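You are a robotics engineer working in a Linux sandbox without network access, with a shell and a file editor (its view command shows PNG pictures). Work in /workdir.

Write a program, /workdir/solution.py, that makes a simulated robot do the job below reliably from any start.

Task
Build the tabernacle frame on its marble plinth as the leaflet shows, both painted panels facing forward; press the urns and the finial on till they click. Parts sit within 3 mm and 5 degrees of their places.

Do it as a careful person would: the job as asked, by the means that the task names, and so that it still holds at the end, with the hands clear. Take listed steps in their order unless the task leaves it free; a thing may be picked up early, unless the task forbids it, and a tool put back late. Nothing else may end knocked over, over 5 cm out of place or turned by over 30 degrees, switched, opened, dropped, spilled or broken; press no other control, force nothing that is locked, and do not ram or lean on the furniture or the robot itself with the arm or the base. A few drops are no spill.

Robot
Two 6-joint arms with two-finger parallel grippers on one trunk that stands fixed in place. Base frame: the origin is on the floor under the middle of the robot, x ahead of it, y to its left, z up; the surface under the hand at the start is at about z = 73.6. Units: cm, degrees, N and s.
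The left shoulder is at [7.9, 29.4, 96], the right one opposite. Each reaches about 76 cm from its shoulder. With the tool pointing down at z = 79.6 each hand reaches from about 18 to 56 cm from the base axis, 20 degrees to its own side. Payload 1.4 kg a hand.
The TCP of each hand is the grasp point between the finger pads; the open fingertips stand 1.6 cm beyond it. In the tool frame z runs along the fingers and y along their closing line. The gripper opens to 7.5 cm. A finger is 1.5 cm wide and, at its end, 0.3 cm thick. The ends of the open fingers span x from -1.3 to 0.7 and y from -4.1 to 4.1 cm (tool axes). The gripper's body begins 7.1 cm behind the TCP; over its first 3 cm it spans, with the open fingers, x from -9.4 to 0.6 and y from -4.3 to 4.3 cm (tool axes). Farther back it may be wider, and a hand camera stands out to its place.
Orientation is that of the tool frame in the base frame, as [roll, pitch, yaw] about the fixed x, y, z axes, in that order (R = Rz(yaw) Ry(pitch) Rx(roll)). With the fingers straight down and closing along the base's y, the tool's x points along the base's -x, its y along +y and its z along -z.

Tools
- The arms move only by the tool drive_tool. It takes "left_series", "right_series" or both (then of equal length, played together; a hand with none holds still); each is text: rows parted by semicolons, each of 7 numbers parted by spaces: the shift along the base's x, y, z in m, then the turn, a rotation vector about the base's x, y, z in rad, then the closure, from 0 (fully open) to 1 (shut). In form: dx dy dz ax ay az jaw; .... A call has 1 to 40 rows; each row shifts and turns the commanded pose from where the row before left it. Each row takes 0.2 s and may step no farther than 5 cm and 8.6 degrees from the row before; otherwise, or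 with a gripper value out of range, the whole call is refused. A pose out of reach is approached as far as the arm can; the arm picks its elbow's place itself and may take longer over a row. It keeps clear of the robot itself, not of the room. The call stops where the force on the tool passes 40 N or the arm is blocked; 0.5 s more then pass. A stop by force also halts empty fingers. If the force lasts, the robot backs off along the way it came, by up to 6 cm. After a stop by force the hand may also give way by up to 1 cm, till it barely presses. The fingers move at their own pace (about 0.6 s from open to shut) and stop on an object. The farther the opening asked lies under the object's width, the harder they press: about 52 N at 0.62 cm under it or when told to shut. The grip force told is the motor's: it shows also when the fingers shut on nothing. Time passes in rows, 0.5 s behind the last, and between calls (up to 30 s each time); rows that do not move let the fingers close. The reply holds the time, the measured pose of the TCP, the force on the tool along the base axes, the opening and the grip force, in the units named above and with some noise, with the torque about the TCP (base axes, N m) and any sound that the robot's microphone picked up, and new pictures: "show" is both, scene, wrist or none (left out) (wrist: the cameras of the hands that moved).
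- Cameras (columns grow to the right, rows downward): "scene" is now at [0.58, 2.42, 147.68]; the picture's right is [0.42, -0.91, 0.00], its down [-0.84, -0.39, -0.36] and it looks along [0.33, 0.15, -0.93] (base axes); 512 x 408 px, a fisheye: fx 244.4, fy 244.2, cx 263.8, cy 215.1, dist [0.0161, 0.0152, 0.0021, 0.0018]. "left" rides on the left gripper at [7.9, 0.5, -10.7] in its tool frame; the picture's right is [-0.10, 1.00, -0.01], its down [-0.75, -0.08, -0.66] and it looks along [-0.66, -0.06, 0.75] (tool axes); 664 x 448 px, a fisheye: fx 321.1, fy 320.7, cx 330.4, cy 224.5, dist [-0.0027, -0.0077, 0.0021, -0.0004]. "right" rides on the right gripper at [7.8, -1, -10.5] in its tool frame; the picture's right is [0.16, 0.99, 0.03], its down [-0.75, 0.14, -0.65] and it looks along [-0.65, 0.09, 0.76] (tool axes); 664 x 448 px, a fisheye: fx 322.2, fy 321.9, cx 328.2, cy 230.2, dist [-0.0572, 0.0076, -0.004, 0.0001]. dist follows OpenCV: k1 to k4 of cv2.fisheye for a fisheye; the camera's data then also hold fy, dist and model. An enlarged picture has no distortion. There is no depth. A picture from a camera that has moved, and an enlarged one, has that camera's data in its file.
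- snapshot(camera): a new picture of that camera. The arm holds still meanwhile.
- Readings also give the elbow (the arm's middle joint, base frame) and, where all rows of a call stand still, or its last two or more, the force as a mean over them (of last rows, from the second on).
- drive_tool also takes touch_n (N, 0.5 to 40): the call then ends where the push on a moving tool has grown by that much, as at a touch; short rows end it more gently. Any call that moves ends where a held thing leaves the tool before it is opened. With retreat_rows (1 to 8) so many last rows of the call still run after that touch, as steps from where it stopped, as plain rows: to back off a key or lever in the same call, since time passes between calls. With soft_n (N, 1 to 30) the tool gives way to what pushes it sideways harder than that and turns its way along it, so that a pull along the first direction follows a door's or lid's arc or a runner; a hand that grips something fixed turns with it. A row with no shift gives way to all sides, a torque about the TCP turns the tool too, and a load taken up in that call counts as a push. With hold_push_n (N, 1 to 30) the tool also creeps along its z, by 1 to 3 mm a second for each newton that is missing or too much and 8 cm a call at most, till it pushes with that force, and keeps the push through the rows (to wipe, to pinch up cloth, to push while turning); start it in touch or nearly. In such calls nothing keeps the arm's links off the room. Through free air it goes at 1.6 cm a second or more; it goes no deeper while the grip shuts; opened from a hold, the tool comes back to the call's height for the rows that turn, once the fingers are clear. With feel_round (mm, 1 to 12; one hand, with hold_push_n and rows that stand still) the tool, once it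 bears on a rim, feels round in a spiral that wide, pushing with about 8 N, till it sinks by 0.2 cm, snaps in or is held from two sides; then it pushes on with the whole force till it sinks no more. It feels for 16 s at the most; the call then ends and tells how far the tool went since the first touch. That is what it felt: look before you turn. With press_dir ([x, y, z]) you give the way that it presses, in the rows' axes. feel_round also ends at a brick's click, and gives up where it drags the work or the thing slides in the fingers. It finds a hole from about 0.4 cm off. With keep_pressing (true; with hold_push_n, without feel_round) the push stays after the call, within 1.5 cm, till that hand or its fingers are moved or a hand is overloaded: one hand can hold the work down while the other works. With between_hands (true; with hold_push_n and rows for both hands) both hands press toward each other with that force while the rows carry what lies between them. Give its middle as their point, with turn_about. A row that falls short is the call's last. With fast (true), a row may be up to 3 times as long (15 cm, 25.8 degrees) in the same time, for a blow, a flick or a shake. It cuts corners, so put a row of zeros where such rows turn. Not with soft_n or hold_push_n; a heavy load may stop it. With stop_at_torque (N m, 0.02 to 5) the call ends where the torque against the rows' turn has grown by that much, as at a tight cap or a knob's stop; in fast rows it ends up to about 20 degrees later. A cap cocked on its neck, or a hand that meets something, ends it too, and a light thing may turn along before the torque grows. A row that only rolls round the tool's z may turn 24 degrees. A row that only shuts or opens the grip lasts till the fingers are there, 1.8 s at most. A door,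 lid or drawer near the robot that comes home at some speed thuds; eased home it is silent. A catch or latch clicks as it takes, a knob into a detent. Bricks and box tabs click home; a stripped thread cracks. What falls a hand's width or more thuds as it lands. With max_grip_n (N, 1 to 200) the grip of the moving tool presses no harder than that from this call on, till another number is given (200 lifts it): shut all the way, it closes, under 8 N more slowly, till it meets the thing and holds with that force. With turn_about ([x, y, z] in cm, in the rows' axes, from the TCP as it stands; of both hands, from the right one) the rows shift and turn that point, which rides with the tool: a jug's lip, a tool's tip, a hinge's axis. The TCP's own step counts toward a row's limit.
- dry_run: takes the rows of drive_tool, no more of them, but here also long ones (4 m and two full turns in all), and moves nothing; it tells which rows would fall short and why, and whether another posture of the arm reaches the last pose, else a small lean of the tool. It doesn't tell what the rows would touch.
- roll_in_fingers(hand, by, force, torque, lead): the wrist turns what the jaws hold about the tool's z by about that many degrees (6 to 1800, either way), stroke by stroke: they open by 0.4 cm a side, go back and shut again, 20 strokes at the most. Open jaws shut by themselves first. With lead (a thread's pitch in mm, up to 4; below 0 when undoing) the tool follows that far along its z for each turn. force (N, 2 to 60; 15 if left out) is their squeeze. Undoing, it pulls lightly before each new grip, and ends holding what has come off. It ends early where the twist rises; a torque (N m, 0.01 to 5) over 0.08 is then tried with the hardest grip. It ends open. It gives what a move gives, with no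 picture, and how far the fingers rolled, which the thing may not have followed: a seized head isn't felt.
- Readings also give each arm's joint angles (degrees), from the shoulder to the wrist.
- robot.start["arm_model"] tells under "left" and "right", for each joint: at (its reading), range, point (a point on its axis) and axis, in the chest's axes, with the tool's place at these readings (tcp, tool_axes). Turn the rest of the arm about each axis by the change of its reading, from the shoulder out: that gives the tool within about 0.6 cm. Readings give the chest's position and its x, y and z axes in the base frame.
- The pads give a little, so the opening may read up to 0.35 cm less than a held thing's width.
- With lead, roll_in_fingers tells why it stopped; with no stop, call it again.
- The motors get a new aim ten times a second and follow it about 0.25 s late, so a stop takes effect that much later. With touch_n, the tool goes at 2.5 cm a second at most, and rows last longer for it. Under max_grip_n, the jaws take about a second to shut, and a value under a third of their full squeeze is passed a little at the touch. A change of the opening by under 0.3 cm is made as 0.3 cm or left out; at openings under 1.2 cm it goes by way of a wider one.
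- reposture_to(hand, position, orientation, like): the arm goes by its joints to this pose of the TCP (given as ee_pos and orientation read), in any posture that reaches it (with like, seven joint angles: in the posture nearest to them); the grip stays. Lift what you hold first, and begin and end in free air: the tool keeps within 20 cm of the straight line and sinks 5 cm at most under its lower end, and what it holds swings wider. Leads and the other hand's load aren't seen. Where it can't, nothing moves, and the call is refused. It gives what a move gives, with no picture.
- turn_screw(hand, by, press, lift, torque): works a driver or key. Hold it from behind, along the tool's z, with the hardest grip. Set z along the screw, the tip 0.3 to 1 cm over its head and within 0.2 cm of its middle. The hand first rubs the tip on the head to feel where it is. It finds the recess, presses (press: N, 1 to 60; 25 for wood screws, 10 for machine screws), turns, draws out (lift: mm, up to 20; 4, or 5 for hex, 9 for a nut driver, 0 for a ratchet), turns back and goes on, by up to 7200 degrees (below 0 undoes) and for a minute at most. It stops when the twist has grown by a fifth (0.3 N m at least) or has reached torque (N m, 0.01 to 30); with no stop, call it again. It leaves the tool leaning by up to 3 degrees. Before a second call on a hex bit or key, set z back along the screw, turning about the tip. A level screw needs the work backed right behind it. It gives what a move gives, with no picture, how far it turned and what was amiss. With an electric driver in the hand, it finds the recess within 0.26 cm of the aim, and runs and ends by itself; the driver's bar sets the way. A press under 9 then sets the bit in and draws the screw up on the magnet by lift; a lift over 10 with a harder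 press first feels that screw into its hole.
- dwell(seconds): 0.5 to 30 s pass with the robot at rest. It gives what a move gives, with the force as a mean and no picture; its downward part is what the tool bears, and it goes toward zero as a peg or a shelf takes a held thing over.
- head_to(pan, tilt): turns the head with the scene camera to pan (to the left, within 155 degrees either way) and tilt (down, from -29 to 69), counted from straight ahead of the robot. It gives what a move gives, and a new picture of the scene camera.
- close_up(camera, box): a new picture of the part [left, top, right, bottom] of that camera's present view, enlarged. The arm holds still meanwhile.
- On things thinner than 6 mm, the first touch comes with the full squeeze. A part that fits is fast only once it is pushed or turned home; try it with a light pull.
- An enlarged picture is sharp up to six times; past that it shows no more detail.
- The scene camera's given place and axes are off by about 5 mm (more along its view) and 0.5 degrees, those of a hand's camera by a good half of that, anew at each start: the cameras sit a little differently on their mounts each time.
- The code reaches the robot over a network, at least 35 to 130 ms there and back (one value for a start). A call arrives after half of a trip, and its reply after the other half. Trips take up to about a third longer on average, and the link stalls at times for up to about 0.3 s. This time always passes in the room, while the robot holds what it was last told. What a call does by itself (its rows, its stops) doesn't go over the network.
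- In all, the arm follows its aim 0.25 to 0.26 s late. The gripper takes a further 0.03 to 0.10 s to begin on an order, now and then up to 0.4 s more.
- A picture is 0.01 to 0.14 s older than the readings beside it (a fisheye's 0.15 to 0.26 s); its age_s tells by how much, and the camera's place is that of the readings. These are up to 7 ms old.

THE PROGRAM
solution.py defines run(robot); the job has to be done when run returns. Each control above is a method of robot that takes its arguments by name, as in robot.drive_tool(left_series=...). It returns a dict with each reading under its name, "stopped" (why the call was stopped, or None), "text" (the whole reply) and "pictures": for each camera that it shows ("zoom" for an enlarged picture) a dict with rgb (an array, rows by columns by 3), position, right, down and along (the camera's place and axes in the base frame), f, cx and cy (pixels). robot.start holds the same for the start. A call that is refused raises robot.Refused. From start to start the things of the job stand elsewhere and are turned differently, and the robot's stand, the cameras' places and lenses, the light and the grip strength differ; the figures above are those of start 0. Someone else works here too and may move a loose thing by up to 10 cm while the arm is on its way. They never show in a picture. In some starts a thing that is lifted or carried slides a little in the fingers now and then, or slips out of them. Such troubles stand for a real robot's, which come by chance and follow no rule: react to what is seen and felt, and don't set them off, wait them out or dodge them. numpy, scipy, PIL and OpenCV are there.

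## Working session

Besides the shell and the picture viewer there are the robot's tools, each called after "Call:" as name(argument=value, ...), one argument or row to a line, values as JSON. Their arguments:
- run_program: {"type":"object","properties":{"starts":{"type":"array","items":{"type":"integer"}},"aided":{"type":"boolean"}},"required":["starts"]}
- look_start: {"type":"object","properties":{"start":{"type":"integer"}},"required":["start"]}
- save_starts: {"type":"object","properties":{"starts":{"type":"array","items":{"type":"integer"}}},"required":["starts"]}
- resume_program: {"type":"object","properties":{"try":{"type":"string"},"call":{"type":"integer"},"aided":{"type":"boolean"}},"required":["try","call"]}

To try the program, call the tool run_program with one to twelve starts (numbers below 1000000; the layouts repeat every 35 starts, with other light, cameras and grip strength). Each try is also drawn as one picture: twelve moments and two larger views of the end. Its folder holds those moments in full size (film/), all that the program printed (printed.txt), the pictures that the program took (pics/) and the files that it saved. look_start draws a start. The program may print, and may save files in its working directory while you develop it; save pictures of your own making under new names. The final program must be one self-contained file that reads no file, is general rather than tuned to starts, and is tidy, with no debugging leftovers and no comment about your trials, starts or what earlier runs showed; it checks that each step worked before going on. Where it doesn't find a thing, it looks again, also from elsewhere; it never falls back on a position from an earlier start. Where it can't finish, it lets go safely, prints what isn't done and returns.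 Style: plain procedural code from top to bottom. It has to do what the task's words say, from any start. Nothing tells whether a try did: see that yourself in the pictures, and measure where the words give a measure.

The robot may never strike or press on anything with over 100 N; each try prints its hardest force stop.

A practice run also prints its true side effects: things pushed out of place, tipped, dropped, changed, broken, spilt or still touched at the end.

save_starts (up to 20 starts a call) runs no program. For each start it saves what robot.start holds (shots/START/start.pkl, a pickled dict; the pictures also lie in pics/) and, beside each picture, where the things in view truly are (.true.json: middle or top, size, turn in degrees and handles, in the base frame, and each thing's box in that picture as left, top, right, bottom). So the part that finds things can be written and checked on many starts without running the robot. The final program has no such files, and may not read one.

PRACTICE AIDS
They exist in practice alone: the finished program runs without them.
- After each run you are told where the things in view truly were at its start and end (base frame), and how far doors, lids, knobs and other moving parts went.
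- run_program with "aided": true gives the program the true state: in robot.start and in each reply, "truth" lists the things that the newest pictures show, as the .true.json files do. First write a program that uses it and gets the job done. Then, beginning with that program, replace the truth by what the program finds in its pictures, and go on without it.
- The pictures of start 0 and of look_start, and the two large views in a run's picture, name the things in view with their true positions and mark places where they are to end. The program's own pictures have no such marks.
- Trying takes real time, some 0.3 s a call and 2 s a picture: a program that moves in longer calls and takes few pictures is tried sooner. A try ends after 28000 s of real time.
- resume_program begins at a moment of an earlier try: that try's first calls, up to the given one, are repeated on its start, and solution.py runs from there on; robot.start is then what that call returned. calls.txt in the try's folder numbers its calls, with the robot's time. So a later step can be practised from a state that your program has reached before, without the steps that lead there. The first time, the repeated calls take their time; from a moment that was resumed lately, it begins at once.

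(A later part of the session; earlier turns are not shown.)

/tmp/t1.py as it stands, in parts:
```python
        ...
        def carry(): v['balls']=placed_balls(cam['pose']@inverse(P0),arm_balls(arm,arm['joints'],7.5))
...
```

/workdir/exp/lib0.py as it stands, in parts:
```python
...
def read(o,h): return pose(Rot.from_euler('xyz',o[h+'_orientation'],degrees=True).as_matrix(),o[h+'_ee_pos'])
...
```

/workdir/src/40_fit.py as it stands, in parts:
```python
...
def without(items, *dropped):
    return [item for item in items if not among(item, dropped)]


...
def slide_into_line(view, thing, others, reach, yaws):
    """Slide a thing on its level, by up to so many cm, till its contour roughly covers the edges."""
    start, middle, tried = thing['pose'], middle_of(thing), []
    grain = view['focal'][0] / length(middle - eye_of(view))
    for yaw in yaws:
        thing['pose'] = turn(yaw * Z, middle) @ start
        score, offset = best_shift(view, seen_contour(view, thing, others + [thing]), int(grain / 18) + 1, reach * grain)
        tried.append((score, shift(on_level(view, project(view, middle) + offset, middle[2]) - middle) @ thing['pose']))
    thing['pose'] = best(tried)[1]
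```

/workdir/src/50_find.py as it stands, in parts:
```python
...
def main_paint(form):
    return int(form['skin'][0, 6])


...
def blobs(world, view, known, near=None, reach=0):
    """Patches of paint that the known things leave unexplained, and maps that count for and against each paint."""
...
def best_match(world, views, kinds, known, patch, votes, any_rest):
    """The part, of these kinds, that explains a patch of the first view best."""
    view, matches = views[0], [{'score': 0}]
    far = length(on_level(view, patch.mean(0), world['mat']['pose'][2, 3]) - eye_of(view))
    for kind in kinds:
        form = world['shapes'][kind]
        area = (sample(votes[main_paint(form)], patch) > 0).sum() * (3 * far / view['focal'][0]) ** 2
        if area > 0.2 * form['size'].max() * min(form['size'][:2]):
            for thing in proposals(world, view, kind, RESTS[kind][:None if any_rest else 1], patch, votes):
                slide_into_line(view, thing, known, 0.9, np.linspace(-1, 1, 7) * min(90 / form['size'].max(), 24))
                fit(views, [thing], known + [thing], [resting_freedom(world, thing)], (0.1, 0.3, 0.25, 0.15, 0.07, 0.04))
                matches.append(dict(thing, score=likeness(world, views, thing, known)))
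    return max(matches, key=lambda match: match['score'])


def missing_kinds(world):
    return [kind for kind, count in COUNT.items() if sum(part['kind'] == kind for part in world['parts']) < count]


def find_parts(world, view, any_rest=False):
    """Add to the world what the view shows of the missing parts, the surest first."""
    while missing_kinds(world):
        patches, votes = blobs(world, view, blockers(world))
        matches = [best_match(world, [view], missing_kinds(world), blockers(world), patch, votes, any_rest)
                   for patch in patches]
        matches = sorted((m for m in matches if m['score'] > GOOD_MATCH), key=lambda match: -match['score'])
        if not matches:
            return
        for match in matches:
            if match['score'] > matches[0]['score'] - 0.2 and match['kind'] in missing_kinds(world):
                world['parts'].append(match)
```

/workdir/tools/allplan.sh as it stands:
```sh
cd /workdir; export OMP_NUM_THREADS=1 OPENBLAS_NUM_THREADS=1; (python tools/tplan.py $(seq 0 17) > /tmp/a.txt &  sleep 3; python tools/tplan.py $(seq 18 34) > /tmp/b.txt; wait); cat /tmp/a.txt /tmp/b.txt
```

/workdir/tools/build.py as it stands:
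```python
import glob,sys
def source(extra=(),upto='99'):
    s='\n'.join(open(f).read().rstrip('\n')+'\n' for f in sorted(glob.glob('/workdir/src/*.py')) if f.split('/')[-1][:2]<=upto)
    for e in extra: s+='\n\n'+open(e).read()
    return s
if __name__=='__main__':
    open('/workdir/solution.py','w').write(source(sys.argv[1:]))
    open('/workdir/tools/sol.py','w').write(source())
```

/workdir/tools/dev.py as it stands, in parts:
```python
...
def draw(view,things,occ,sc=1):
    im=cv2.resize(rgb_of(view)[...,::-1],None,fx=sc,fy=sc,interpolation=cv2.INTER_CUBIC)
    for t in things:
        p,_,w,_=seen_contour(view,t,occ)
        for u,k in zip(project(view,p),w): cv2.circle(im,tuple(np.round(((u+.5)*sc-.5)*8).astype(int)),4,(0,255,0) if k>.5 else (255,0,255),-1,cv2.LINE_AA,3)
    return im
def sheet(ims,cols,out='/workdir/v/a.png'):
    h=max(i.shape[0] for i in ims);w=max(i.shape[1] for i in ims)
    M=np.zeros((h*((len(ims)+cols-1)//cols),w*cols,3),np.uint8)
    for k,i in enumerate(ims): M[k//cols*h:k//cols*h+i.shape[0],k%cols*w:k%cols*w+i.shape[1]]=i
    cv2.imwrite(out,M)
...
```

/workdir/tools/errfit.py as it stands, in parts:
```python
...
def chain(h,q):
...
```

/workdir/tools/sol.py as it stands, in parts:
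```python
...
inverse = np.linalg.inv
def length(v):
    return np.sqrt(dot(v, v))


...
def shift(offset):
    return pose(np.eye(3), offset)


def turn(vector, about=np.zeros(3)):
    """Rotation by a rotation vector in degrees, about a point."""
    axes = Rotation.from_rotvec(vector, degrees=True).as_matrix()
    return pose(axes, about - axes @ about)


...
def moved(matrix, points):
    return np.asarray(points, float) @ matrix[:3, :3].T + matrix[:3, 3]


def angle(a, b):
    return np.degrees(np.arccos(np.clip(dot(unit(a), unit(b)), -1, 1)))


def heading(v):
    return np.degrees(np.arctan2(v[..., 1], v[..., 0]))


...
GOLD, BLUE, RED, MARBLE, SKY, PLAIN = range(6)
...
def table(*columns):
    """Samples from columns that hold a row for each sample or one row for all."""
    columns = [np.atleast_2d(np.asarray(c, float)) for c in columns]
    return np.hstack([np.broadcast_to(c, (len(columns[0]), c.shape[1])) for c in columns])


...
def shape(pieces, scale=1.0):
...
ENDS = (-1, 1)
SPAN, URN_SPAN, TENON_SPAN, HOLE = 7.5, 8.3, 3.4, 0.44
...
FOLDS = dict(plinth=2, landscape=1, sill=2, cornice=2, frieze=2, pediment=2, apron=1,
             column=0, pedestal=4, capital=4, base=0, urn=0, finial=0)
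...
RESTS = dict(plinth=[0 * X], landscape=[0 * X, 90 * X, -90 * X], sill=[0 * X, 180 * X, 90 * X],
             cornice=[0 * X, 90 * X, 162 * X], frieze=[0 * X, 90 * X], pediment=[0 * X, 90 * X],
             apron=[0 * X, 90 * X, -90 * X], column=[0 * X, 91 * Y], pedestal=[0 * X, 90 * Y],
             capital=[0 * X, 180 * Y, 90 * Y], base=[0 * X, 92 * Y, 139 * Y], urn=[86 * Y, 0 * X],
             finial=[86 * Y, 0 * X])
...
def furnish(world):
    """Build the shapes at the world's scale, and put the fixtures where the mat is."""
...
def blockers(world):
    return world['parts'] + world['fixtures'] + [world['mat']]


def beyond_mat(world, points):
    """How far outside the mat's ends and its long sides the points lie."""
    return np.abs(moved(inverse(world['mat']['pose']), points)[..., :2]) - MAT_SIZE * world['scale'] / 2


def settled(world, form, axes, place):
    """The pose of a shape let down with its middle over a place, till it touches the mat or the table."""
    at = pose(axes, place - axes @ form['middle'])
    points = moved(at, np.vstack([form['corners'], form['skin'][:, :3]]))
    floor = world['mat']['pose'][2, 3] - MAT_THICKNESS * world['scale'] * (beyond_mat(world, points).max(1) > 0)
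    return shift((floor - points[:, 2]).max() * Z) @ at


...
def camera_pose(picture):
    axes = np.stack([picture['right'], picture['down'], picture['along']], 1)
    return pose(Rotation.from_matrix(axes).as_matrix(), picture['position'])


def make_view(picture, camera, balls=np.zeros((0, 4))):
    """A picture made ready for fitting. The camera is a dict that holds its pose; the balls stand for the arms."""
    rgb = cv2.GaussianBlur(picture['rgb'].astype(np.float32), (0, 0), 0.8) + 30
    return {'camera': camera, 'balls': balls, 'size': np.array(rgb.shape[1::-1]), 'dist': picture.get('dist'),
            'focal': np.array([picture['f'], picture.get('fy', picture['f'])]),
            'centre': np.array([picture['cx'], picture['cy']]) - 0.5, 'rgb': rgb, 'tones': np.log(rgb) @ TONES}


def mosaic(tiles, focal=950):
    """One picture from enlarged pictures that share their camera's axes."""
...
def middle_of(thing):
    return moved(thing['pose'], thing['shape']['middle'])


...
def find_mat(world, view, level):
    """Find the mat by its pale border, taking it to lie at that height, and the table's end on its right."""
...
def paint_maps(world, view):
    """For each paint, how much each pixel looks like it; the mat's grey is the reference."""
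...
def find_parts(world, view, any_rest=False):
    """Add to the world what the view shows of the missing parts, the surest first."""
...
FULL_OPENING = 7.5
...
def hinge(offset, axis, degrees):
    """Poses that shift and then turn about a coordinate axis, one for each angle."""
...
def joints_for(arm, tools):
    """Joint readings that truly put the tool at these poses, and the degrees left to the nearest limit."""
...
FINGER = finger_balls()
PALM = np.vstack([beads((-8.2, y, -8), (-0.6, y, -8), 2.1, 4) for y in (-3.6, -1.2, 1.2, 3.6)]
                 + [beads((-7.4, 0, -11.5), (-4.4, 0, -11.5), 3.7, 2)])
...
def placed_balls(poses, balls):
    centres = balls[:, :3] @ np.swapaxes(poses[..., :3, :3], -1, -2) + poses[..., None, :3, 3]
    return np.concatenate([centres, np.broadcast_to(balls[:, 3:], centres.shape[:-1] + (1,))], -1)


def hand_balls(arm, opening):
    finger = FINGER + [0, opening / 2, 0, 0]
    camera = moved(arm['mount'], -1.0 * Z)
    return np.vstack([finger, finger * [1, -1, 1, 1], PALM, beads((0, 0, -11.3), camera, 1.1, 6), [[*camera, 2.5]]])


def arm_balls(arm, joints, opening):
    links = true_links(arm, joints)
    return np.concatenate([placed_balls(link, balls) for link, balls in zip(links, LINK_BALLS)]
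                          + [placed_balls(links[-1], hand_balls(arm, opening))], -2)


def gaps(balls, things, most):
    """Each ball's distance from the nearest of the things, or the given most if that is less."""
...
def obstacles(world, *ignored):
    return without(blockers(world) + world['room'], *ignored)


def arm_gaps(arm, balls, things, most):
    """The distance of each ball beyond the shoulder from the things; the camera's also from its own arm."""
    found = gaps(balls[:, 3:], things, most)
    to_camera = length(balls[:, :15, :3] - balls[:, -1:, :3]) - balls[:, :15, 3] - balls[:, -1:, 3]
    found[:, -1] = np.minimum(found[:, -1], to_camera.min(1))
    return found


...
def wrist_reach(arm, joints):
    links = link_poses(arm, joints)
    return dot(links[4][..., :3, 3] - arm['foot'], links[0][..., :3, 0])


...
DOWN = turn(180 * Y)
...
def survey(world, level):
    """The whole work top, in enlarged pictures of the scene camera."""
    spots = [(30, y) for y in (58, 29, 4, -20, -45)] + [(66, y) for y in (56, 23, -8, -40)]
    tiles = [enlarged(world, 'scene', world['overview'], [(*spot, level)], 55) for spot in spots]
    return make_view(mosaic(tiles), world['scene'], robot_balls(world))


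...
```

Call:
run_program(
  starts=[29],
)

```text
start 29: the program crashed; ended at 118 s after 39 calls; force stops 0; side effects: none; picture: runs/014_start29/film.png
truly, at the start (base frame, cm): marble plinth middle [37.8, 16.1, 75.7], turned -162.0 degrees; blue pedestal middle [25.6, -29.0, 76.6], turned -89.0 degrees; column base middle [33.0, -16.6, 75.4], turned 32.0 degrees; red column middle [47.5, -11.6, 79.7], turned 105.0 degrees; column capital middle [45.5, -30.0, 75.0], turned 133.0 degrees; blue pedestal middle [39.7, -19.5, 76.6], turned -45.0 degrees; column base middle [28.5, 1.6, 75.4], turned -39.0 degrees; red column middle [44.5, -18.3, 79.7], turned -5.0 degrees; column capital middle [47.8, -34.3, 75.0], turned 159.0 degrees; blue apron panel middle [54.2, 13.2, 75.9], turned 89.0 degrees; gilt sill middle [28.5, 43.7, 74.8], turned -103.0 degrees; landscape panel middle [53.5, -16.8, 80.4], turned -22.0 degrees; blue frieze middle [39.8, 41.5, 76.1], turned 102.0 degrees; gilt cornice middle [47.1, 38.2, 75.1], turned 95.0 degrees; gilt pediment middle [53.6, 41.6, 76.3], turned 81.0 degrees; gilt urn middle [42.5, -9.2, 75.3], turned 17.0 degrees
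truly, at the end (base frame, cm): marble plinth middle [37.8, 16.1, 75.7], turned -162.0 degrees; blue pedestal middle [25.6, -29.0, 76.6], turned -89.0 degrees; column base middle [33.0, -16.6, 75.4], turned 32.0 degrees; red column middle [47.5, -11.6, 79.7], turned 105.0 degrees; column capital middle [45.5, -30.0, 75.0], turned 133.0 degrees; blue pedestal middle [39.7, -19.5, 76.6], turned -45.0 degrees; column base middle [28.5, 1.6, 75.4], turned -39.0 degrees; red column middle [44.5, -18.3, 79.7], turned -5.0 degrees; column capital middle [47.8, -34.3, 75.0], turned 159.0 degrees; blue apron panel middle [54.2, 13.2, 75.9], turned 89.0 degrees; gilt sill middle [28.5, 43.7, 74.8], turned -103.0 degrees; landscape panel middle [53.5, -16.8, 80.4], turned -22.0 degrees; blue frieze middle [39.8, 41.5, 76.1], turned 102.0 degrees; gilt cornice middle [47.1, 38.2, 75.1], turned 95.0 degrees; gilt pediment middle [53.6, 41.6, 76.3], turned 81.0 degrees; gilt urn middle [42.5, -9.2, 75.3], turned 17.0 degrees
Traceback (most recent call last):
  File "solution.py", line 1616, in run
    pl=[p for p in w['parts'] if p['kind']=='plinth'][0];pl['placed']=True;w['parts'].sort(key=lambda p:p is not pl)
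       ~~~~~~~~~~~~~~~~~~~~~~~~~~~~~~~~~~~~~~~~~~~~~~^^^
IndexError: list index out of range
```

```bash
cd /workdir && tail -3 runs/014_start29/log.txt; cat tools/tfind.py; python tools/tfind.py 29
```

```text
  36   78s   look right [ 64.  65.  32.  39.  92. -97.] m0.88 d0.49 a0.42
  38   83s   look right [  16.  -52.  149.   40.   85. -105.] m0.82 d0.16 a0.28
  39   86s ['plinth']
from dev import *
def compare(world,truth):
    "errors of found parts against truth, after the best similarity"
    P=[];Q=[];names=[];bad=[]
    for t in truth:
        k=KIND.get(t['name']);c=[p for p in world['parts'] if p['kind']==k]
        if not c: bad.append(k);continue
        p=min(c,key=lambda p:length(middle_of(p)-t['centre']))
        if length(middle_of(p)-t['centre'])>4: bad.append(k);continue
        P.append(middle_of(p));Q.append(t['centre']);names.append((k,p,t))
    P=np.array(P);Q=np.array(Q,float);a=P[:,0]+1j*P[:,1];b=Q[:,0]+1j*Q[:,1]
    c=np.polyfit(a,b,1);e=abs(np.polyval(c,a)-b)
    out=[f'{k}:{x:.2f}' for (k,p,t),x in zip(names,e) if x>.2]
    for k,p,t in names:
        if abs(angle(p['pose'][:3,2],Z)-t['tilt'])>5: out.append(f"{k} tilt {angle(p['pose'][:3,2],Z):.0f}/{t['tilt']}")
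        elif FOLDS[k] and not t['tilt']:
            m=360/FOLDS[k];d=(heading(p['pose'][:3,0])+np.degrees(np.angle(c[0]))-t['yaw']+m/2)%m-m/2
            if abs(d)>3: out.append(f'{k} yaw {d:.0f}')
    return f"med {np.median(e):.2f} {out} wrong {bad}"
if __name__=='__main__':
  ims=[]
  for d in sys.argv[1:]:
    o,tiles=pickle.load(open(glob.glob(f'/workdir/runs/*_start{d}/survey.pkl')[-1],'rb'))
    t0=time.time()
    cam=dict(pose=camera_pose(tiles[0]),grey=np.zeros(2,np.float32));v=make_view(mosaic(tiles),cam)
    w=dict(scene=cam,parts=[],arms=[])
    ok=find_mat(w,v,74.5);t1=time.time()
    find_parts(w,v)
    print(d,ok,'s %.3f/%.3f wall %.0f t %.0f+%.0f'%(w['scale'],SC[int(d)%35],w['wall'],t1-t0,time.time()-t1),'missing',missing_kinds(w),compare(w,o['truth']),' '.join(f"{p['kind'][:4]}{p['score']:.2f}" for p in w['parts'] if p['score']<.7),flush=True)
    im=draw(v,w['parts']+[w['mat']],blockers(w));u=project(v,moved(w['mat']['pose'],[5,-8,0])).astype(int)
    ims.append(label(im[u[1]-300:u[1]+330,max(0,u[0]-650):u[0]+650],d))
  sheet(ims[:2],1)Traceback (most recent call last):
  File "/workdir/tools/tfind.py", line 29, in <module>
    print(d,ok,'s %.3f/%.3f wall %.0f t %.0f+%.0f'%(w['scale'],SC[int(d)%35],w['wall'],t1-t0,time.time()-t1),'missing',missing_kinds(w),compare(w,o['truth']),' '.join(f"{p['kind'][:4]}{p['score']:.2f}" for p in w['parts'] if p['score']<.7),flush=True)
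                                                                                                                                                  ~^^^^^^^^^
KeyError: 'truth'
```

View /workdir/v/a.png

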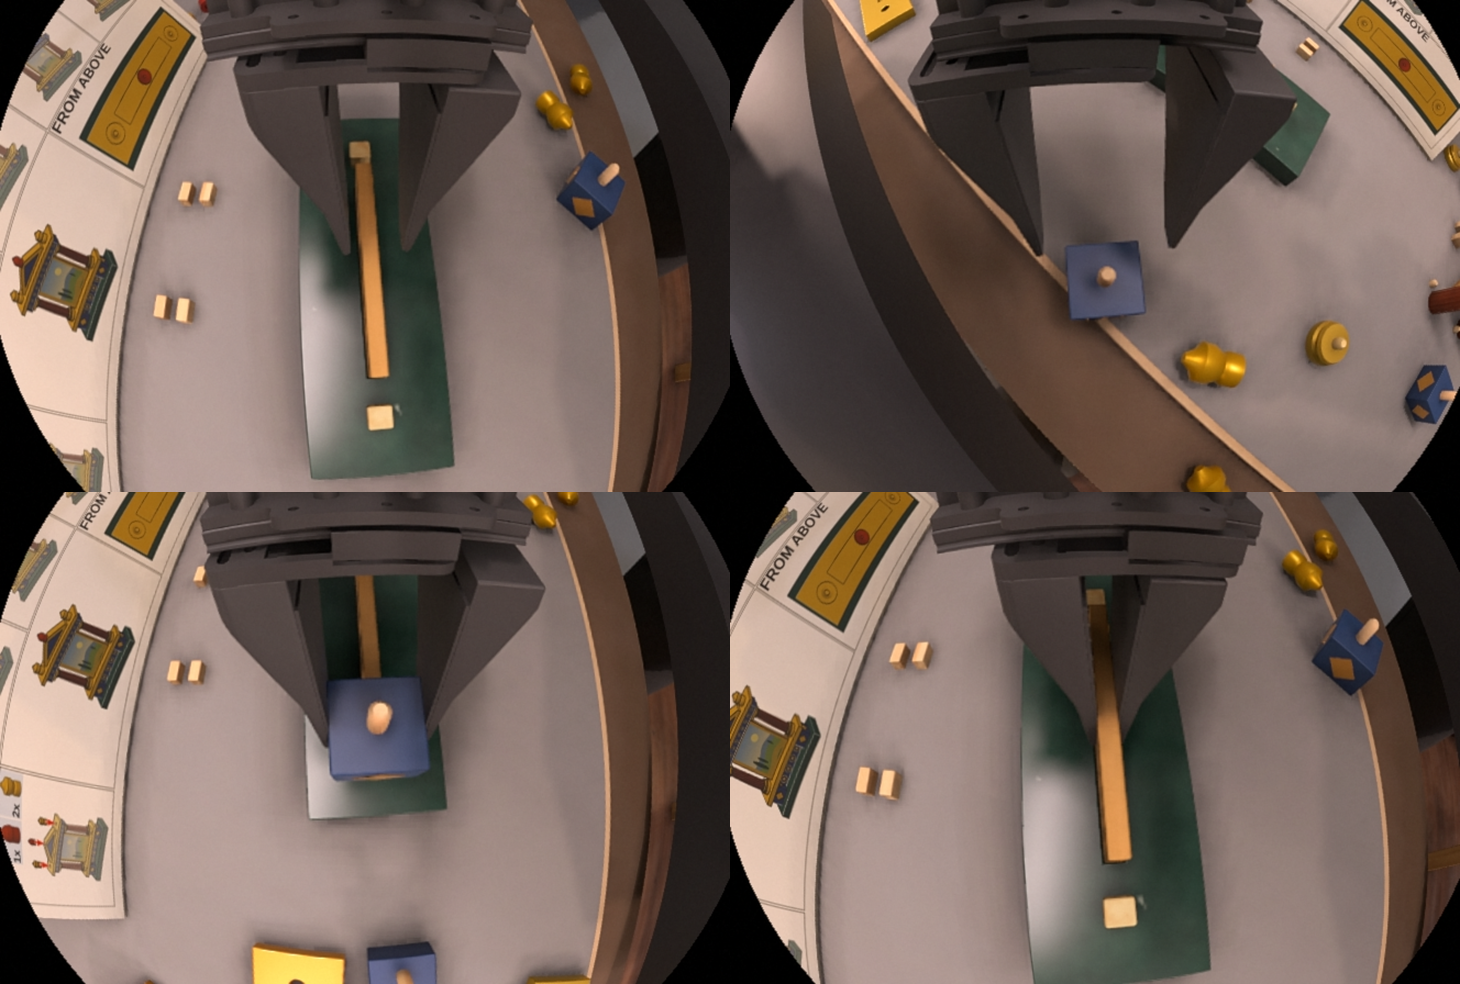

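```bash
cd /workdir && sed -i "s/compare(w,o\['truth'\])/compare(w,o.get('truth') or lay.things(int(d)%35))/" tools/tfind.py && python tools/tfind.py 29
```

```text
29 True s 0.937/0.937 wall 62 t 1+8 missing ['plinth'] med 0.04 ['landscape yaw -180'] wrong ['plinth', 'column'] 
```

View /workdir/v/a.png

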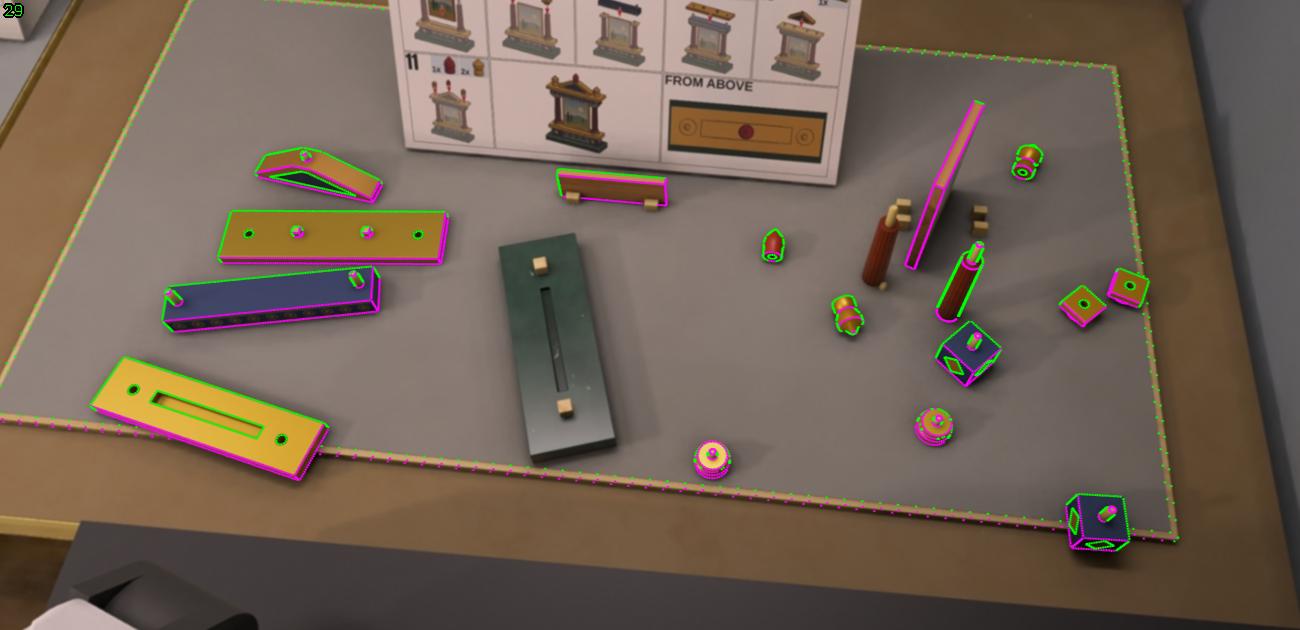

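```bash
cd /workdir && cat > /tmp/t.py <<'E'
import sys;sys.path.insert(0,'/workdir/tools')
from dev import *
o,tiles=pickle.load(open('/workdir/runs/014_start29/survey.pkl','rb'))
cam=dict(pose=camera_pose(tiles[0]),grey=np.zeros(2,np.float32));v=make_view(mosaic(tiles),cam);w=dict(scene=cam,parts=[],arms=[])
find_mat(w,v,74.5);find_parts(w,v)
for p in w['parts']:
    if p['kind']=='column': print(p['score'],middle_of(p),beyond_mat(w,middle_of(p)))
M=paint_maps(w,v);C=np.array([(0,200,255),(255,0,0),(0,0,255),(0,200,0)])
im=np.clip(sum(m[...,None]*c for m,c in zip(M,C)),0,255).astype(np.uint8)
sheet([cv2.resize(x,None,fx=.45,fy=.45,interpolation=cv2.INTER_AREA) for x in (draw(v,w['parts'],blockers(w)),im)],2)
E
python /tmp/t.py
```

```text
0.9220682184269436 [ 45.18 -17.83  79.62] [-17.95 -18.87]
0.9155257039135593 [ 45.19 -17.83  79.62] [-17.94 -18.88]
```

View /workdir/v/a.png

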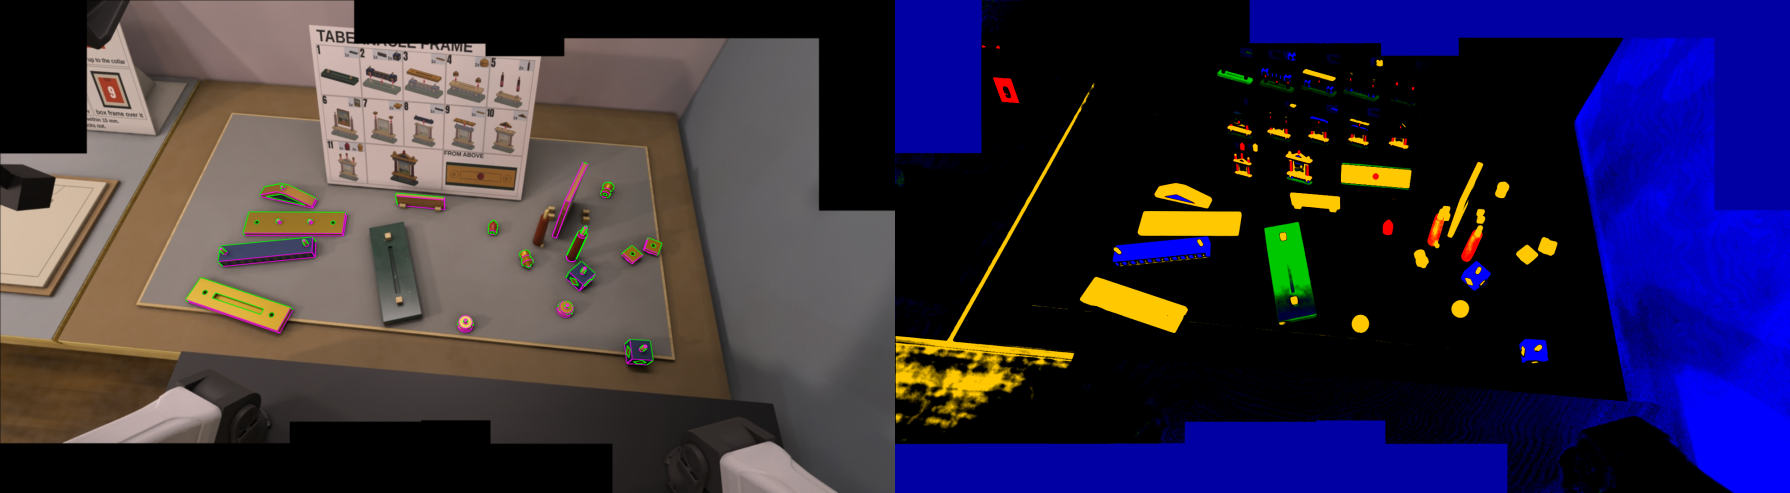

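```bash
cd /workdir
python - <<'E'
p='/workdir/src/50_find.py';s=open(p).read()
s=s.replace("""                slide_into_line(view, thing, known, 0.9, np.linspace(-1, 1, 7) * min(90 / form['size'].max(), 24))
""","""                for reach in (6, 0.9) if main_paint(form) == MARBLE else (0.9,):
                    slide_into_line(view, thing, known, reach, np.linspace(-1, 1, 7) * min(90 / form['size'].max(), 24))
""")
s=s.replace("""            if match['score'] > matches[0]['score'] - 0.2 and match['kind'] in missing_kinds(world):
                world['parts'].append(match)""","""            apart = gaps(table(middle_of(match), 0), world['parts'], 1)[0] > 0
            if apart and match['score'] > matches[0]['score'] - 0.2 and match['kind'] in missing_kinds(world):
                world['parts'].append(match)
        if len(world['parts']) == count:
            return""")
s=s.replace("""        if not matches:
            return
""","")
s=s.replace("""        patches, votes = blobs(world, view, blockers(world))
        matches = [""","""        count, (patches, votes) = len(world['parts']), blobs(world, view, blockers(world))
        matches = [""")
open(p,'w').write(s)
p='/workdir/src/40_fit.py';s=open(p).read()
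s=s.replace("int(grain / 18) + 1, reach * grain)","int(reach * grain / 16) + 1, reach * grain)")
open(p,'w').write(s)
E
cat > src/80_plan.py <<'E'

# ---------------------------------------------------------------- choosing grips

# The leaflet's steps after the plinth: kind, place along the plinth, height of its foot,
# and how far it slides down onto its seat.
STEPS = [[('apron', 0, 1.4, 0.6)], [('pedestal', end * SPAN, 2, 1.2) for end in ENDS], [('sill', 0, 5, 2)],
         [('base', end * SPAN, 6.2, 0.8) for end in ENDS], [('column', end * SPAN, 7.8, 0.9) for end in ENDS],
         [('landscape', 0, 5.4, 0.8)], [('capital', end * SPAN, 17, 2.5) for end in ENDS], [('frieze', 0, 18.6, 0.9)],
         [('cornice', 0, 20.8, 1.9)], [('pediment', 0, 21.8, 0.8)],
         [('finial', 0, 25.4, 0.9)], [('urn', end * URN_SPAN, 21.8, 0.9) for end in ENDS]]

# A capital is let go this far up its peg, as the landscape leaves the fingers no room lower down.
SLIDE = {'capital': 1.1}

ONE_WAY, TWO_WAYS, FOUR_WAYS, ALL_ROUND = ([yaw * Z for yaw in range(0, 360, step)] for step in (360, 180, 90, 30))

# Where the fingers can pinch each kind: x, z, the height of the face below, the width,
# the turns of the closing line from y, and how much less that pinch is liked.
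PINCHES = {
    'plinth': [(SPAN, 2.6, 2, 1.25, FOUR_WAYS, 0)],
    'apron': [(x, 2.5, 0, 0.8, TWO_WAYS, abs(x) / 3) for x in (0, -3.8, 3.8)],
    'landscape': [(x, z, 0, 1, TWO_WAYS, abs(x) / 3) for x in (0, -3.8, 3.8) for z in (11.7, 8)],
    'sill': [(x, 0.6, 0, 5.2, TWO_WAYS if x else ONE_WAY, x / 2) for x in (0, 4, 8)],
    'cornice': [(x, 0.55, 0, 5.6, TWO_WAYS if x else ONE_WAY, x / 2) for x in (0, 4, 8)]
    + [(TENON_SPAN, 1.45, 1, 0.8, FOUR_WAYS, 10)],
    'frieze': [(x, 1.2, 0, 3.8, TWO_WAYS if x else ONE_WAY, x / 2) for x in (0, 3.5, 7)]
    + [(URN_SPAN, 3.1, 2.2, 0.8, ALL_ROUND, 20)],
    'pediment': [(0, 1.9, 0, 2.4, ONE_WAY, 0), (3, 1.3, 0, 2.4, TWO_WAYS, 1), (0, 4.05, 3.6, 0.8, ALL_ROUND[:6], 12)],
    'column': [(0, z, 0, 2.12 - 0.03 * z, ONE_WAY, abs(z - 6) / 4) for z in (8, 6, 3.5)],
    'pedestal': [(0, 1.9, 0, 3.8, ONE_WAY, 0), (0, 3.9, 3, 0.8, ALL_ROUND[:3], 5)],
    'capital': [(0, 1.2, 0, 3, ONE_WAY, 0)],
    'base': [(0, 0.6, 0, 3.04, ONE_WAY, 0), (0, 2.05, 1.6, 0.8, ONE_WAY, 8)],
    'urn': [(0, 2.2, 0, 2.38, ONE_WAY, 0), (0, 1.75, -9, 3.5, [90 * X, -90 * X], 8)],
    'finial': [(0, 1.4, 0, 2, ONE_WAY, 0), (0, 1.48, -9, 2.97, [90 * X, -90 * X], 8)],
}
PANELS = ('apron', 'landscape')
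BACK_OFF, LIFT = 4.5, 3.5


def opening_for(width):
    return np.clip(width + 1.4, 2.8, FULL_OPENING)


def grips(kind, form, scale):
    """Tool poses in a part's frame, with their widths and costs."""
    found, part = [], {'shape': form, 'pose': np.eye(4)}
    for x, z, ledge, width, spins, cost in PINCHES[kind]:
        shallow = z - ledge < 1
        slopes = [0] if ledge < 0 else range(-50, 51, 10) if ledge else range(-180, 180, 10)
        for spin, slope, short in itertools.product(spins, slopes, [1.25] if shallow else [0, 0.7, 1.25]):
            tool = shift([x * scale, 0, z * scale]) @ turn(spin) @ turn(slope * Y) @ DOWN @ shift(-short * Z)
            finger = placed_balls(tool, FINGER)
            too_low = max(ledge * scale + 0.15 - (finger[:, 2] - finger[:, 3]).min(), 0) if abs(slope) <= 50 else 0
            if too_low < 0.45 and gaps(placed_balls(tool, PALM), [part], 1).min() > 0.3:
                found.append((shift(too_low * Z) @ tool, width * scale, cost + (short + too_low - 0.6 * shallow) ** 2))
    return [np.array(column) for column in zip(*found)]


def symmetries(kind):
    return hinge(0 * Z, 2, np.arange(0, 360, 360 / (FOLDS[kind] or 24)))


def approaches(tools):
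    """The poses that a tool passes just before and after it grips or lets go."""
    return np.stack([tools, shift(LIFT / 2 * Z) @ tools, shift(LIFT * Z) @ tools,
                     tools @ shift(-BACK_OFF / 2 * Z), tools @ shift(-BACK_OFF * Z)], -3)


def tool_costs(arm, tools, opening, things, floor):
    """How awkward these tool poses are for an arm to grip or let go in; infinite where it cannot."""
    costs = np.full(len(tools), np.inf)
    hand = hand_balls(arm, opening)
    above_floor = (tools[:, 2, :3] @ hand[:, :3].T + tools[:, 2, 3:] - 1.2 * hand[:, 3]).min(1) > floor
    usable = np.flatnonzero(above_floor & (tools[:, 2, 2] < 0.2) & (np.abs(tools[:, 2, 1]) < 0.6))
    usable = usable[joints_for(arm, tools[usable])[1] > 2]
    joints, room = joints_for(arm, approaches(tools[usable]))
    room = np.minimum(room, 2 * wrist_reach(arm, joints) - 13).min(1)
    usable, joints, room = usable[room > 2], joints[room > 2], room[room > 2]
    if len(usable):
        balls = arm_balls(arm, joints.reshape(-1, 6), opening)
        spare = arm_gaps(arm, balls, things, 1.8) - np.clip(0.25 * balls[:, 3:, 3], 0.1, 0.6)
        spare = spare.reshape(len(usable), -1).min(1)
        sight = tools[usable, :3, :3] @ -arm['mount'][:3, 3]
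        costs[usable] = (np.where(spare > 0, 2.5 * np.maximum(1.2 - spare, 0) ** 2, np.inf)
                         + np.maximum(15 - room, 0) / 5 + ((joints[:, 0, 4] - 90) / 50) ** 2 + angle(sight, -Z) / 90
                         + (angle(tools[usable, :3, 2], -Z) / 55) ** 2 + 6 * np.abs(tools[usable, 2, 1]))
    return costs


def grip_table(world, part, at, choices, ignored=(), leans=(0,)):
    """For each arm and each of the grips, its cost on a part in this pose, and the tool pose that has it."""
    tools, widths, _ = choices
    variants = [(at @ turned_round @ tools @ turn(lean * X), abs(lean) / 2)
                for lean in leans for turned_round in symmetries(part['kind'])]
    tools, extra = map(np.array, zip(*variants))
    mat = world['mat']
    floor = min(mat['pose'][2, 3], moved(at, part['shape']['corners'])[:, 2].min())
    things = obstacles(world, part, *ignored, world['table'], mat if floor > mat['pose'][2, 3] - 0.1 else None)
    costs = np.zeros((2, *tools.shape[:2])) + extra[:, None]
    for (side, arm), width in itertools.product(enumerate(world['arms']), set(widths.round(1))):
        some = widths.round(1) == width
        found = tool_costs(arm, tools[:, some].reshape(-1, 4, 4), opening_for(width), things, floor)
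        costs[side][:, some] += found.reshape(len(tools), -1)
    return costs.min(1), tools[costs.argmin(1), np.arange(len(widths))]


def free_places(world, part, count, rests, shunned=()):
    """Poses in which a part can lie on the mat with room around it; those between the arms come first."""
    form, mat = part['shape'], world['mat']
    spots = moved(mat['pose'], world['scale'] * np.mgrid[-46:47:2, -22:8:2, 0:1].reshape(3, -1).T)
    half = np.where(form['size'] == form['size'].max(), form['size'] / 2 - 1, 0)
    for rest in rests:
        folds = FOLDS[part['kind']] if abs(turn(rest)[2, 2]) > 0.99 else 1
        for yaw in np.arange(0, 360 / folds, 30) if folds else [0]:
            axes = (turn(yaw * Z) @ turn(rest))[:3, :3]
            balls = table((spots[:, None] + np.linspace(-half, half, 7) @ axes.T * [1, 1, 0]).reshape(-1, 3) + Z, 2)
            room = np.minimum(gaps(balls, without(blockers(world), part, mat), 6), -beyond_mat(world, balls[:, :3]).max(1))
            room = np.minimum(room, gaps(balls, shunned, 20) - 10).reshape(len(spots), -1).min(1)
            worth = np.where(room > 2, room - 0.4 * cdist(spots, [arm['foot'] for arm in world['arms']]).max(1), -np.inf)
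            for _ in range(count):
                if np.isfinite(worth.max()):
                    spot = spots[worth.argmax()]
                    worth[length(spots - spot) < 13] = -np.inf
                    yield settled(world, form, axes, spot)


def pick_table(world, part, ignored=()):
    """A thin panel can also be taken at a slant; it rights itself between the pads."""
    leans = (0, -12, 12, -24, 24) if part['kind'] in PANELS else (0,)
    return grip_table(world, part, part['pose'], world['grips'][part['kind']], ignored, leans)


def plan_move(world, part, goals):
    """The cheapest way to bring a part to one of the goals, by way of the mat if need be: its first carry."""
    choices = world['grips'][part['kind']]
    places = [part['pose'], *goals]
    tables = [pick_table(world, part)] + [grip_table(world, part, at, choices) for at in goals]
    if not goals or np.isinf(tables[0][0]).all() or all(np.isinf(costs).all() for costs, _ in tables[1:]):
        return None
    for count, rests, enough in ((0, [], 18), (2, [0 * X], 30), (5, RESTS[part['kind']], np.inf)):
        for at in free_places(world, part, count, rests):
            places.append(at)
            tables.append(grip_table(world, part, at, choices))
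        costs = np.array([costs + choices[2] / 2 + 3 for costs, _ in tables])
        carries = np.array([(row + costs).min((1, 2)) for row in costs])
        total, after, _ = dijkstra(np.where(np.isfinite(carries), carries, 0), indices=range(1, len(goals) + 1),
                                   return_predecessors=True, min_only=True)
        if total[0] < enough:
            both = costs[0] + costs[after[0]]
            side, grip = np.unravel_index(both.argmin(), both.shape)
            return {'part': part, 'cost': total[0], 'arm': world['arms'][side], 'width': choices[1][grip],
                    'tool': tables[0][1][side, grip], 'grip': choices[0][grip], 'final': after[0] <= len(goals),
                    'place': tables[after[0]][1][side, grip] @ inverse(choices[0][grip])}
    return None


def loose_parts(world, kind=None):
    return [part for part in world['parts'] if 'seat' not in part and kind in (None, part['kind'])]


def plan_clearing(world, part, depth=2):
    """A carry that takes away a neighbour that keeps the hands from a part."""
    near = [other for other in without(loose_parts(world), part)
            if length(middle_of(other) - middle_of(part)) < 12 + other['shape']['radius'] + part['shape']['radius']]
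    for group in itertools.chain(*(itertools.combinations(near, count) for count in (1, 2, 3))):
        if np.isfinite(pick_table(world, part, group)[0]).any():
            for other in group:
                places = list(free_places(world, other, 3, RESTS[other['kind']][:1], [part]))
                move = plan_move(world, other, places) or (depth > 1 and plan_clearing(world, other, depth - 1))
                if move:
                    return dict(move, final=False)
    return None
E
cat > tools/tplan.py <<'E'
from dev import *
W=pickle.load(open('/workdir/v/worlds.pkl','rb'))
def prep(s):
    w=W[s];furnish(w);w['grips']={k:grips(k,w['shapes'][k],w['scale']) for k in PINCHES}
    pl=[p for p in w['parts'] if p['kind']=='plinth'][0];pl['seat']=np.eye(4)
    if pl['pose'][0,1]<0: pl['pose']=pl['pose']@turn(180*Z)
    return w,pl
if __name__=='__main__':
  for s in map(int,sys.argv[1:]):
    w,pl=prep(s);t0=time.time()
    line=f"{s:2d} {pl['pose'][:2,3].round()} {heading(pl['pose'][:3,0]):4.0f}:"
    for kind,x,z,d in sum(STEPS,[]):
        seat=pl['pose']@shift(w['scale']*np.array([x,0,z]));goal=shift(SLIDE.get(kind,0)*Z)@seat
        c=loose_parts(w,kind);line+=' '
        p=c[0] if c else dict(kind=kind,shape=w['shapes'][kind],pose=seat)
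        if not np.isfinite(grip_table(w,p,goal,w['grips'][kind])[0]).any(): line+=f'{kind}-SEAT'
        elif not c: line+='-'
        else:
          for _ in range(6):
            mv=min(filter(None,[plan_move(w,p,[goal]) for p in c]),key=lambda m:m['cost'],default=None) or plan_clearing(w,c[0]) if not np.isfinite(pick_table(w,c[0])[0]).any() else min(filter(None,[plan_move(w,p,[goal]) for p in c]),key=lambda m:m['cost'],default=None)
            if not mv: line+=f"{kind}-{'PICK' if not np.isfinite(pick_table(w,p)[0]).any() else 'LINK'}";break
            line+=f"{'' if mv['part']['kind']==kind else '('+mv['part']['kind'][:4]+')'}{mv['arm']['name'][0]}{'p' if mv['width']<.81 and mv['part']['kind']!='apron' else ''}"+(f"{mv['cost']-6:.0f}" if mv['final'] else '+')
            mv['part']['pose']=mv['place']
            if mv['final']: p=mv['part'];break
        if not c: w['parts'].append(p)
        p['pose']=seat;p['seat']=1
    print(line,'%.0fs'%(time.time()-t0),flush=True)
E
python tools/tfind.py 29 && bash tools/allplan.sh
```

```text
29 True s 0.937/0.937 wall 62 t 1+8 missing [] med 0.04 ['landscape yaw -180'] wrong [] 
 0 [37. 19.] -163: l3 l2 rp7 l2 l5 r5 l2 r2 r+l1 l6 r4 l2 l2 lp16 - l11 - 4s
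 1 [38. 20.]  -75: l2 l2 r4 l2 l4 base-PICK l2 r3 l5 l4 r8 l3 l2 l4 - r5 - 3s
 2 [37.  8.] -148: l4 l2 rp7 l1 l4 r4 r2 r1 r2 r+l2 - l2 l2 l5 - l9 r+l4 6s
 3 [49. -3.] -113: l+r2 r4 r2 l+r2 r6 r4 r3 r1 r3 r5 r2 l+r3 l+r3 lp16 - l8 - 3s
 4 [40. 11.] -104: l2 l2 r2 l1 l4 l4 l2 r2 r2 l3 r2 l3 l4 lp15 - r+l5 - 4s
 5 [39. 22.]  -32: l2 l2 l3 l1 l4 l4 l1 l3 l6 l2 l3 l2 l2 lp15 - r7 - 3s
 6 [45. 10.]  -48: l10 l3 rp10 l1 r6 r6 r2 r2 r+l2 l2 l4 l2 l2 lp16 - l5 - 3s
 7 [50. -0.] -106: r+r3 l2 r2 l3 r6 r4 r4 r1 r2 r7 - r6 l+r4 l+r4 - r5 r4 3s
 8 [48.  6.]  -79: l+l3 l2 r3 l2 l4 r5 r3 r1 r5 r+l3 r7 l4 l4 l5 - r+l3 - 3s
 9 [44.  8.] -168: l11 l3 r3 l1 r7 r7 r3 r1 r+l2 l3 l2 l2 l3 l6 - r8 - 3s
10 [47. 20.] -103: l2 l2 l2 l1 r+l4 (land)r+r6 l3 r3 l9 l6 r+r5 lp22 lp12 lp18 - l5 - 4s
11 [38. 30.] -167: l2 l2 l2 l1 l4 r7 l1 l2 l7 r+l2 r+l2 l2 l2 l3 - l11 - 3s
12 [43. -8.] -103: r4 r3 rp7 r1 r5 rp16 r1 r1 r+r1 r3 r2 r3 l4 r5 - r+l5 - 5s
13 [43.  9.] -178: l11 l2 r3 l1 l5 base-PICK r3 r1 r+l1 l3 r3 l2 l2 l4 - r+r5 - 4s
14 [42. 20.]  -50: l2 l2 l2 l9 l4 l6 l1 l1 r+l1 l2 l7 l2 l2 lp15 - r+l7 - 5s
15 [43. 15.]  -31: l17 l2 l3 l2 l4 r7 r3 r3 r+l1 r7 r9 l2 l2 l9 - r6 - 3s
16 [39.  4.]  -97: l+l2 r4 r4 l1 l4 r4 r2 r1 r2 r4 capital-PICK l3 l4 l3 - l9 - 3s
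17 [46. -1.]  -64: r+r2 r2 (land)r+rp+r2 l2 l4 r5 r2 r2 l9 r7 r6 l4 l6 l5 - r6 - 4s
18 [40.  6.]  -84: l2 l2 r2 l1 l4 rp11 r2 r1 r2 l3 r3 l2 l3 l4 - r+l4 - 4s
19 [29.  4.]  -87: l4 r4 r4 l1 l4 r4 r1 r1 r1 l2 r2 l2 l2 l3 - r+l5 - 5s
20 [45. 15.]   -2: l12 r4 rp10 l1 l4 r8 r2 r4 r+l1 l2 r+l2 l2 lp14 l7 - r+r5 - 4s
21 [39.  4.] -107: l4 l3 r2 l1 l5 (land)r+r6 r2 r1 r2 r3 r2 r+r2 l3 l6 - r10 - 4s
22 [39. 11.]  -84: l5 l2 r2 l1 l4 l4 l2 r1 r+l1 r+l2 capital-PICK l2 l3 l6 - r5 - 4s
23 [54.  8.]  -89: l+l4 rp9 pedestal-PICK l2 l5 r6 r4 r2 r+l4 l7 capital-PICK lp23 lp13 lp16 - r+l4 - 5s
24 [46. 15.]  -89: l3 l2 l2 l3 l4 r7 l2 r2 r+l1 l3 r5 l2 l3 l4 - r+l4 - 5s
25 [49.  8.] -113: l9 l2 rp8 l1 l6 r5 l3 r3 r+r4 l6 r3 l+r4 r8 lp16 - r+l6 - 5s
26 [46. 19.]  -83: l9 l2 l2 l5 l5 - l1 l2 l+l2 l3 r+l3 l5 l4 l7 - l4 urn-PICK 4s
27 [47. 14.]  -71: l10 l2 - l1 l4 l6 l3 r2 r+l1 l2 r8 l3 l4 lp15 - r7 r+r5 6s
28 [44. 17.] -108: l2 l2 r3 l1 l6 r9 l2 r1 r4 l5 r4 l4 l8 l+r6 - r+l6 - 4s
29 [38. 16.] -162: l2 l4 rp8 l1 l4 l4 l3 r2 r+l1 r+l2 r5 l2 l6 l3 - r9 - 4s
30 [44.  1.]  -84: l10 r3 r2 l2 r6 (land)r+r6 r2 r1 r2 l3 l4 l4 l3 lp16 - r10 - 4s
31 [47.  4.] -103: l+l2 l2 r2 l1 l4 (land)r+r6 r3 r1 l11 l7 r3 l6 l+r4 lp18 - l9 - 5s
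32 [47. -5.]  -87: r+r2 r3 r6 r2 r4 r4 r1 r1 r2 l4 r4 l4 l4 lp16 - l6 - 3s
33 [53.  8.]  -93: l13 l2 r6 l2 l4 l5 l3 r3 r6 l7 r8 lp23 lp13 lp16 - urn-PICK - 3s
34 [37. 16.]  -70: l4 l3 r2 l2 l4 r4 l3 r2 l5 l2 - l2 l2 l3 - r6 l12 4s
```

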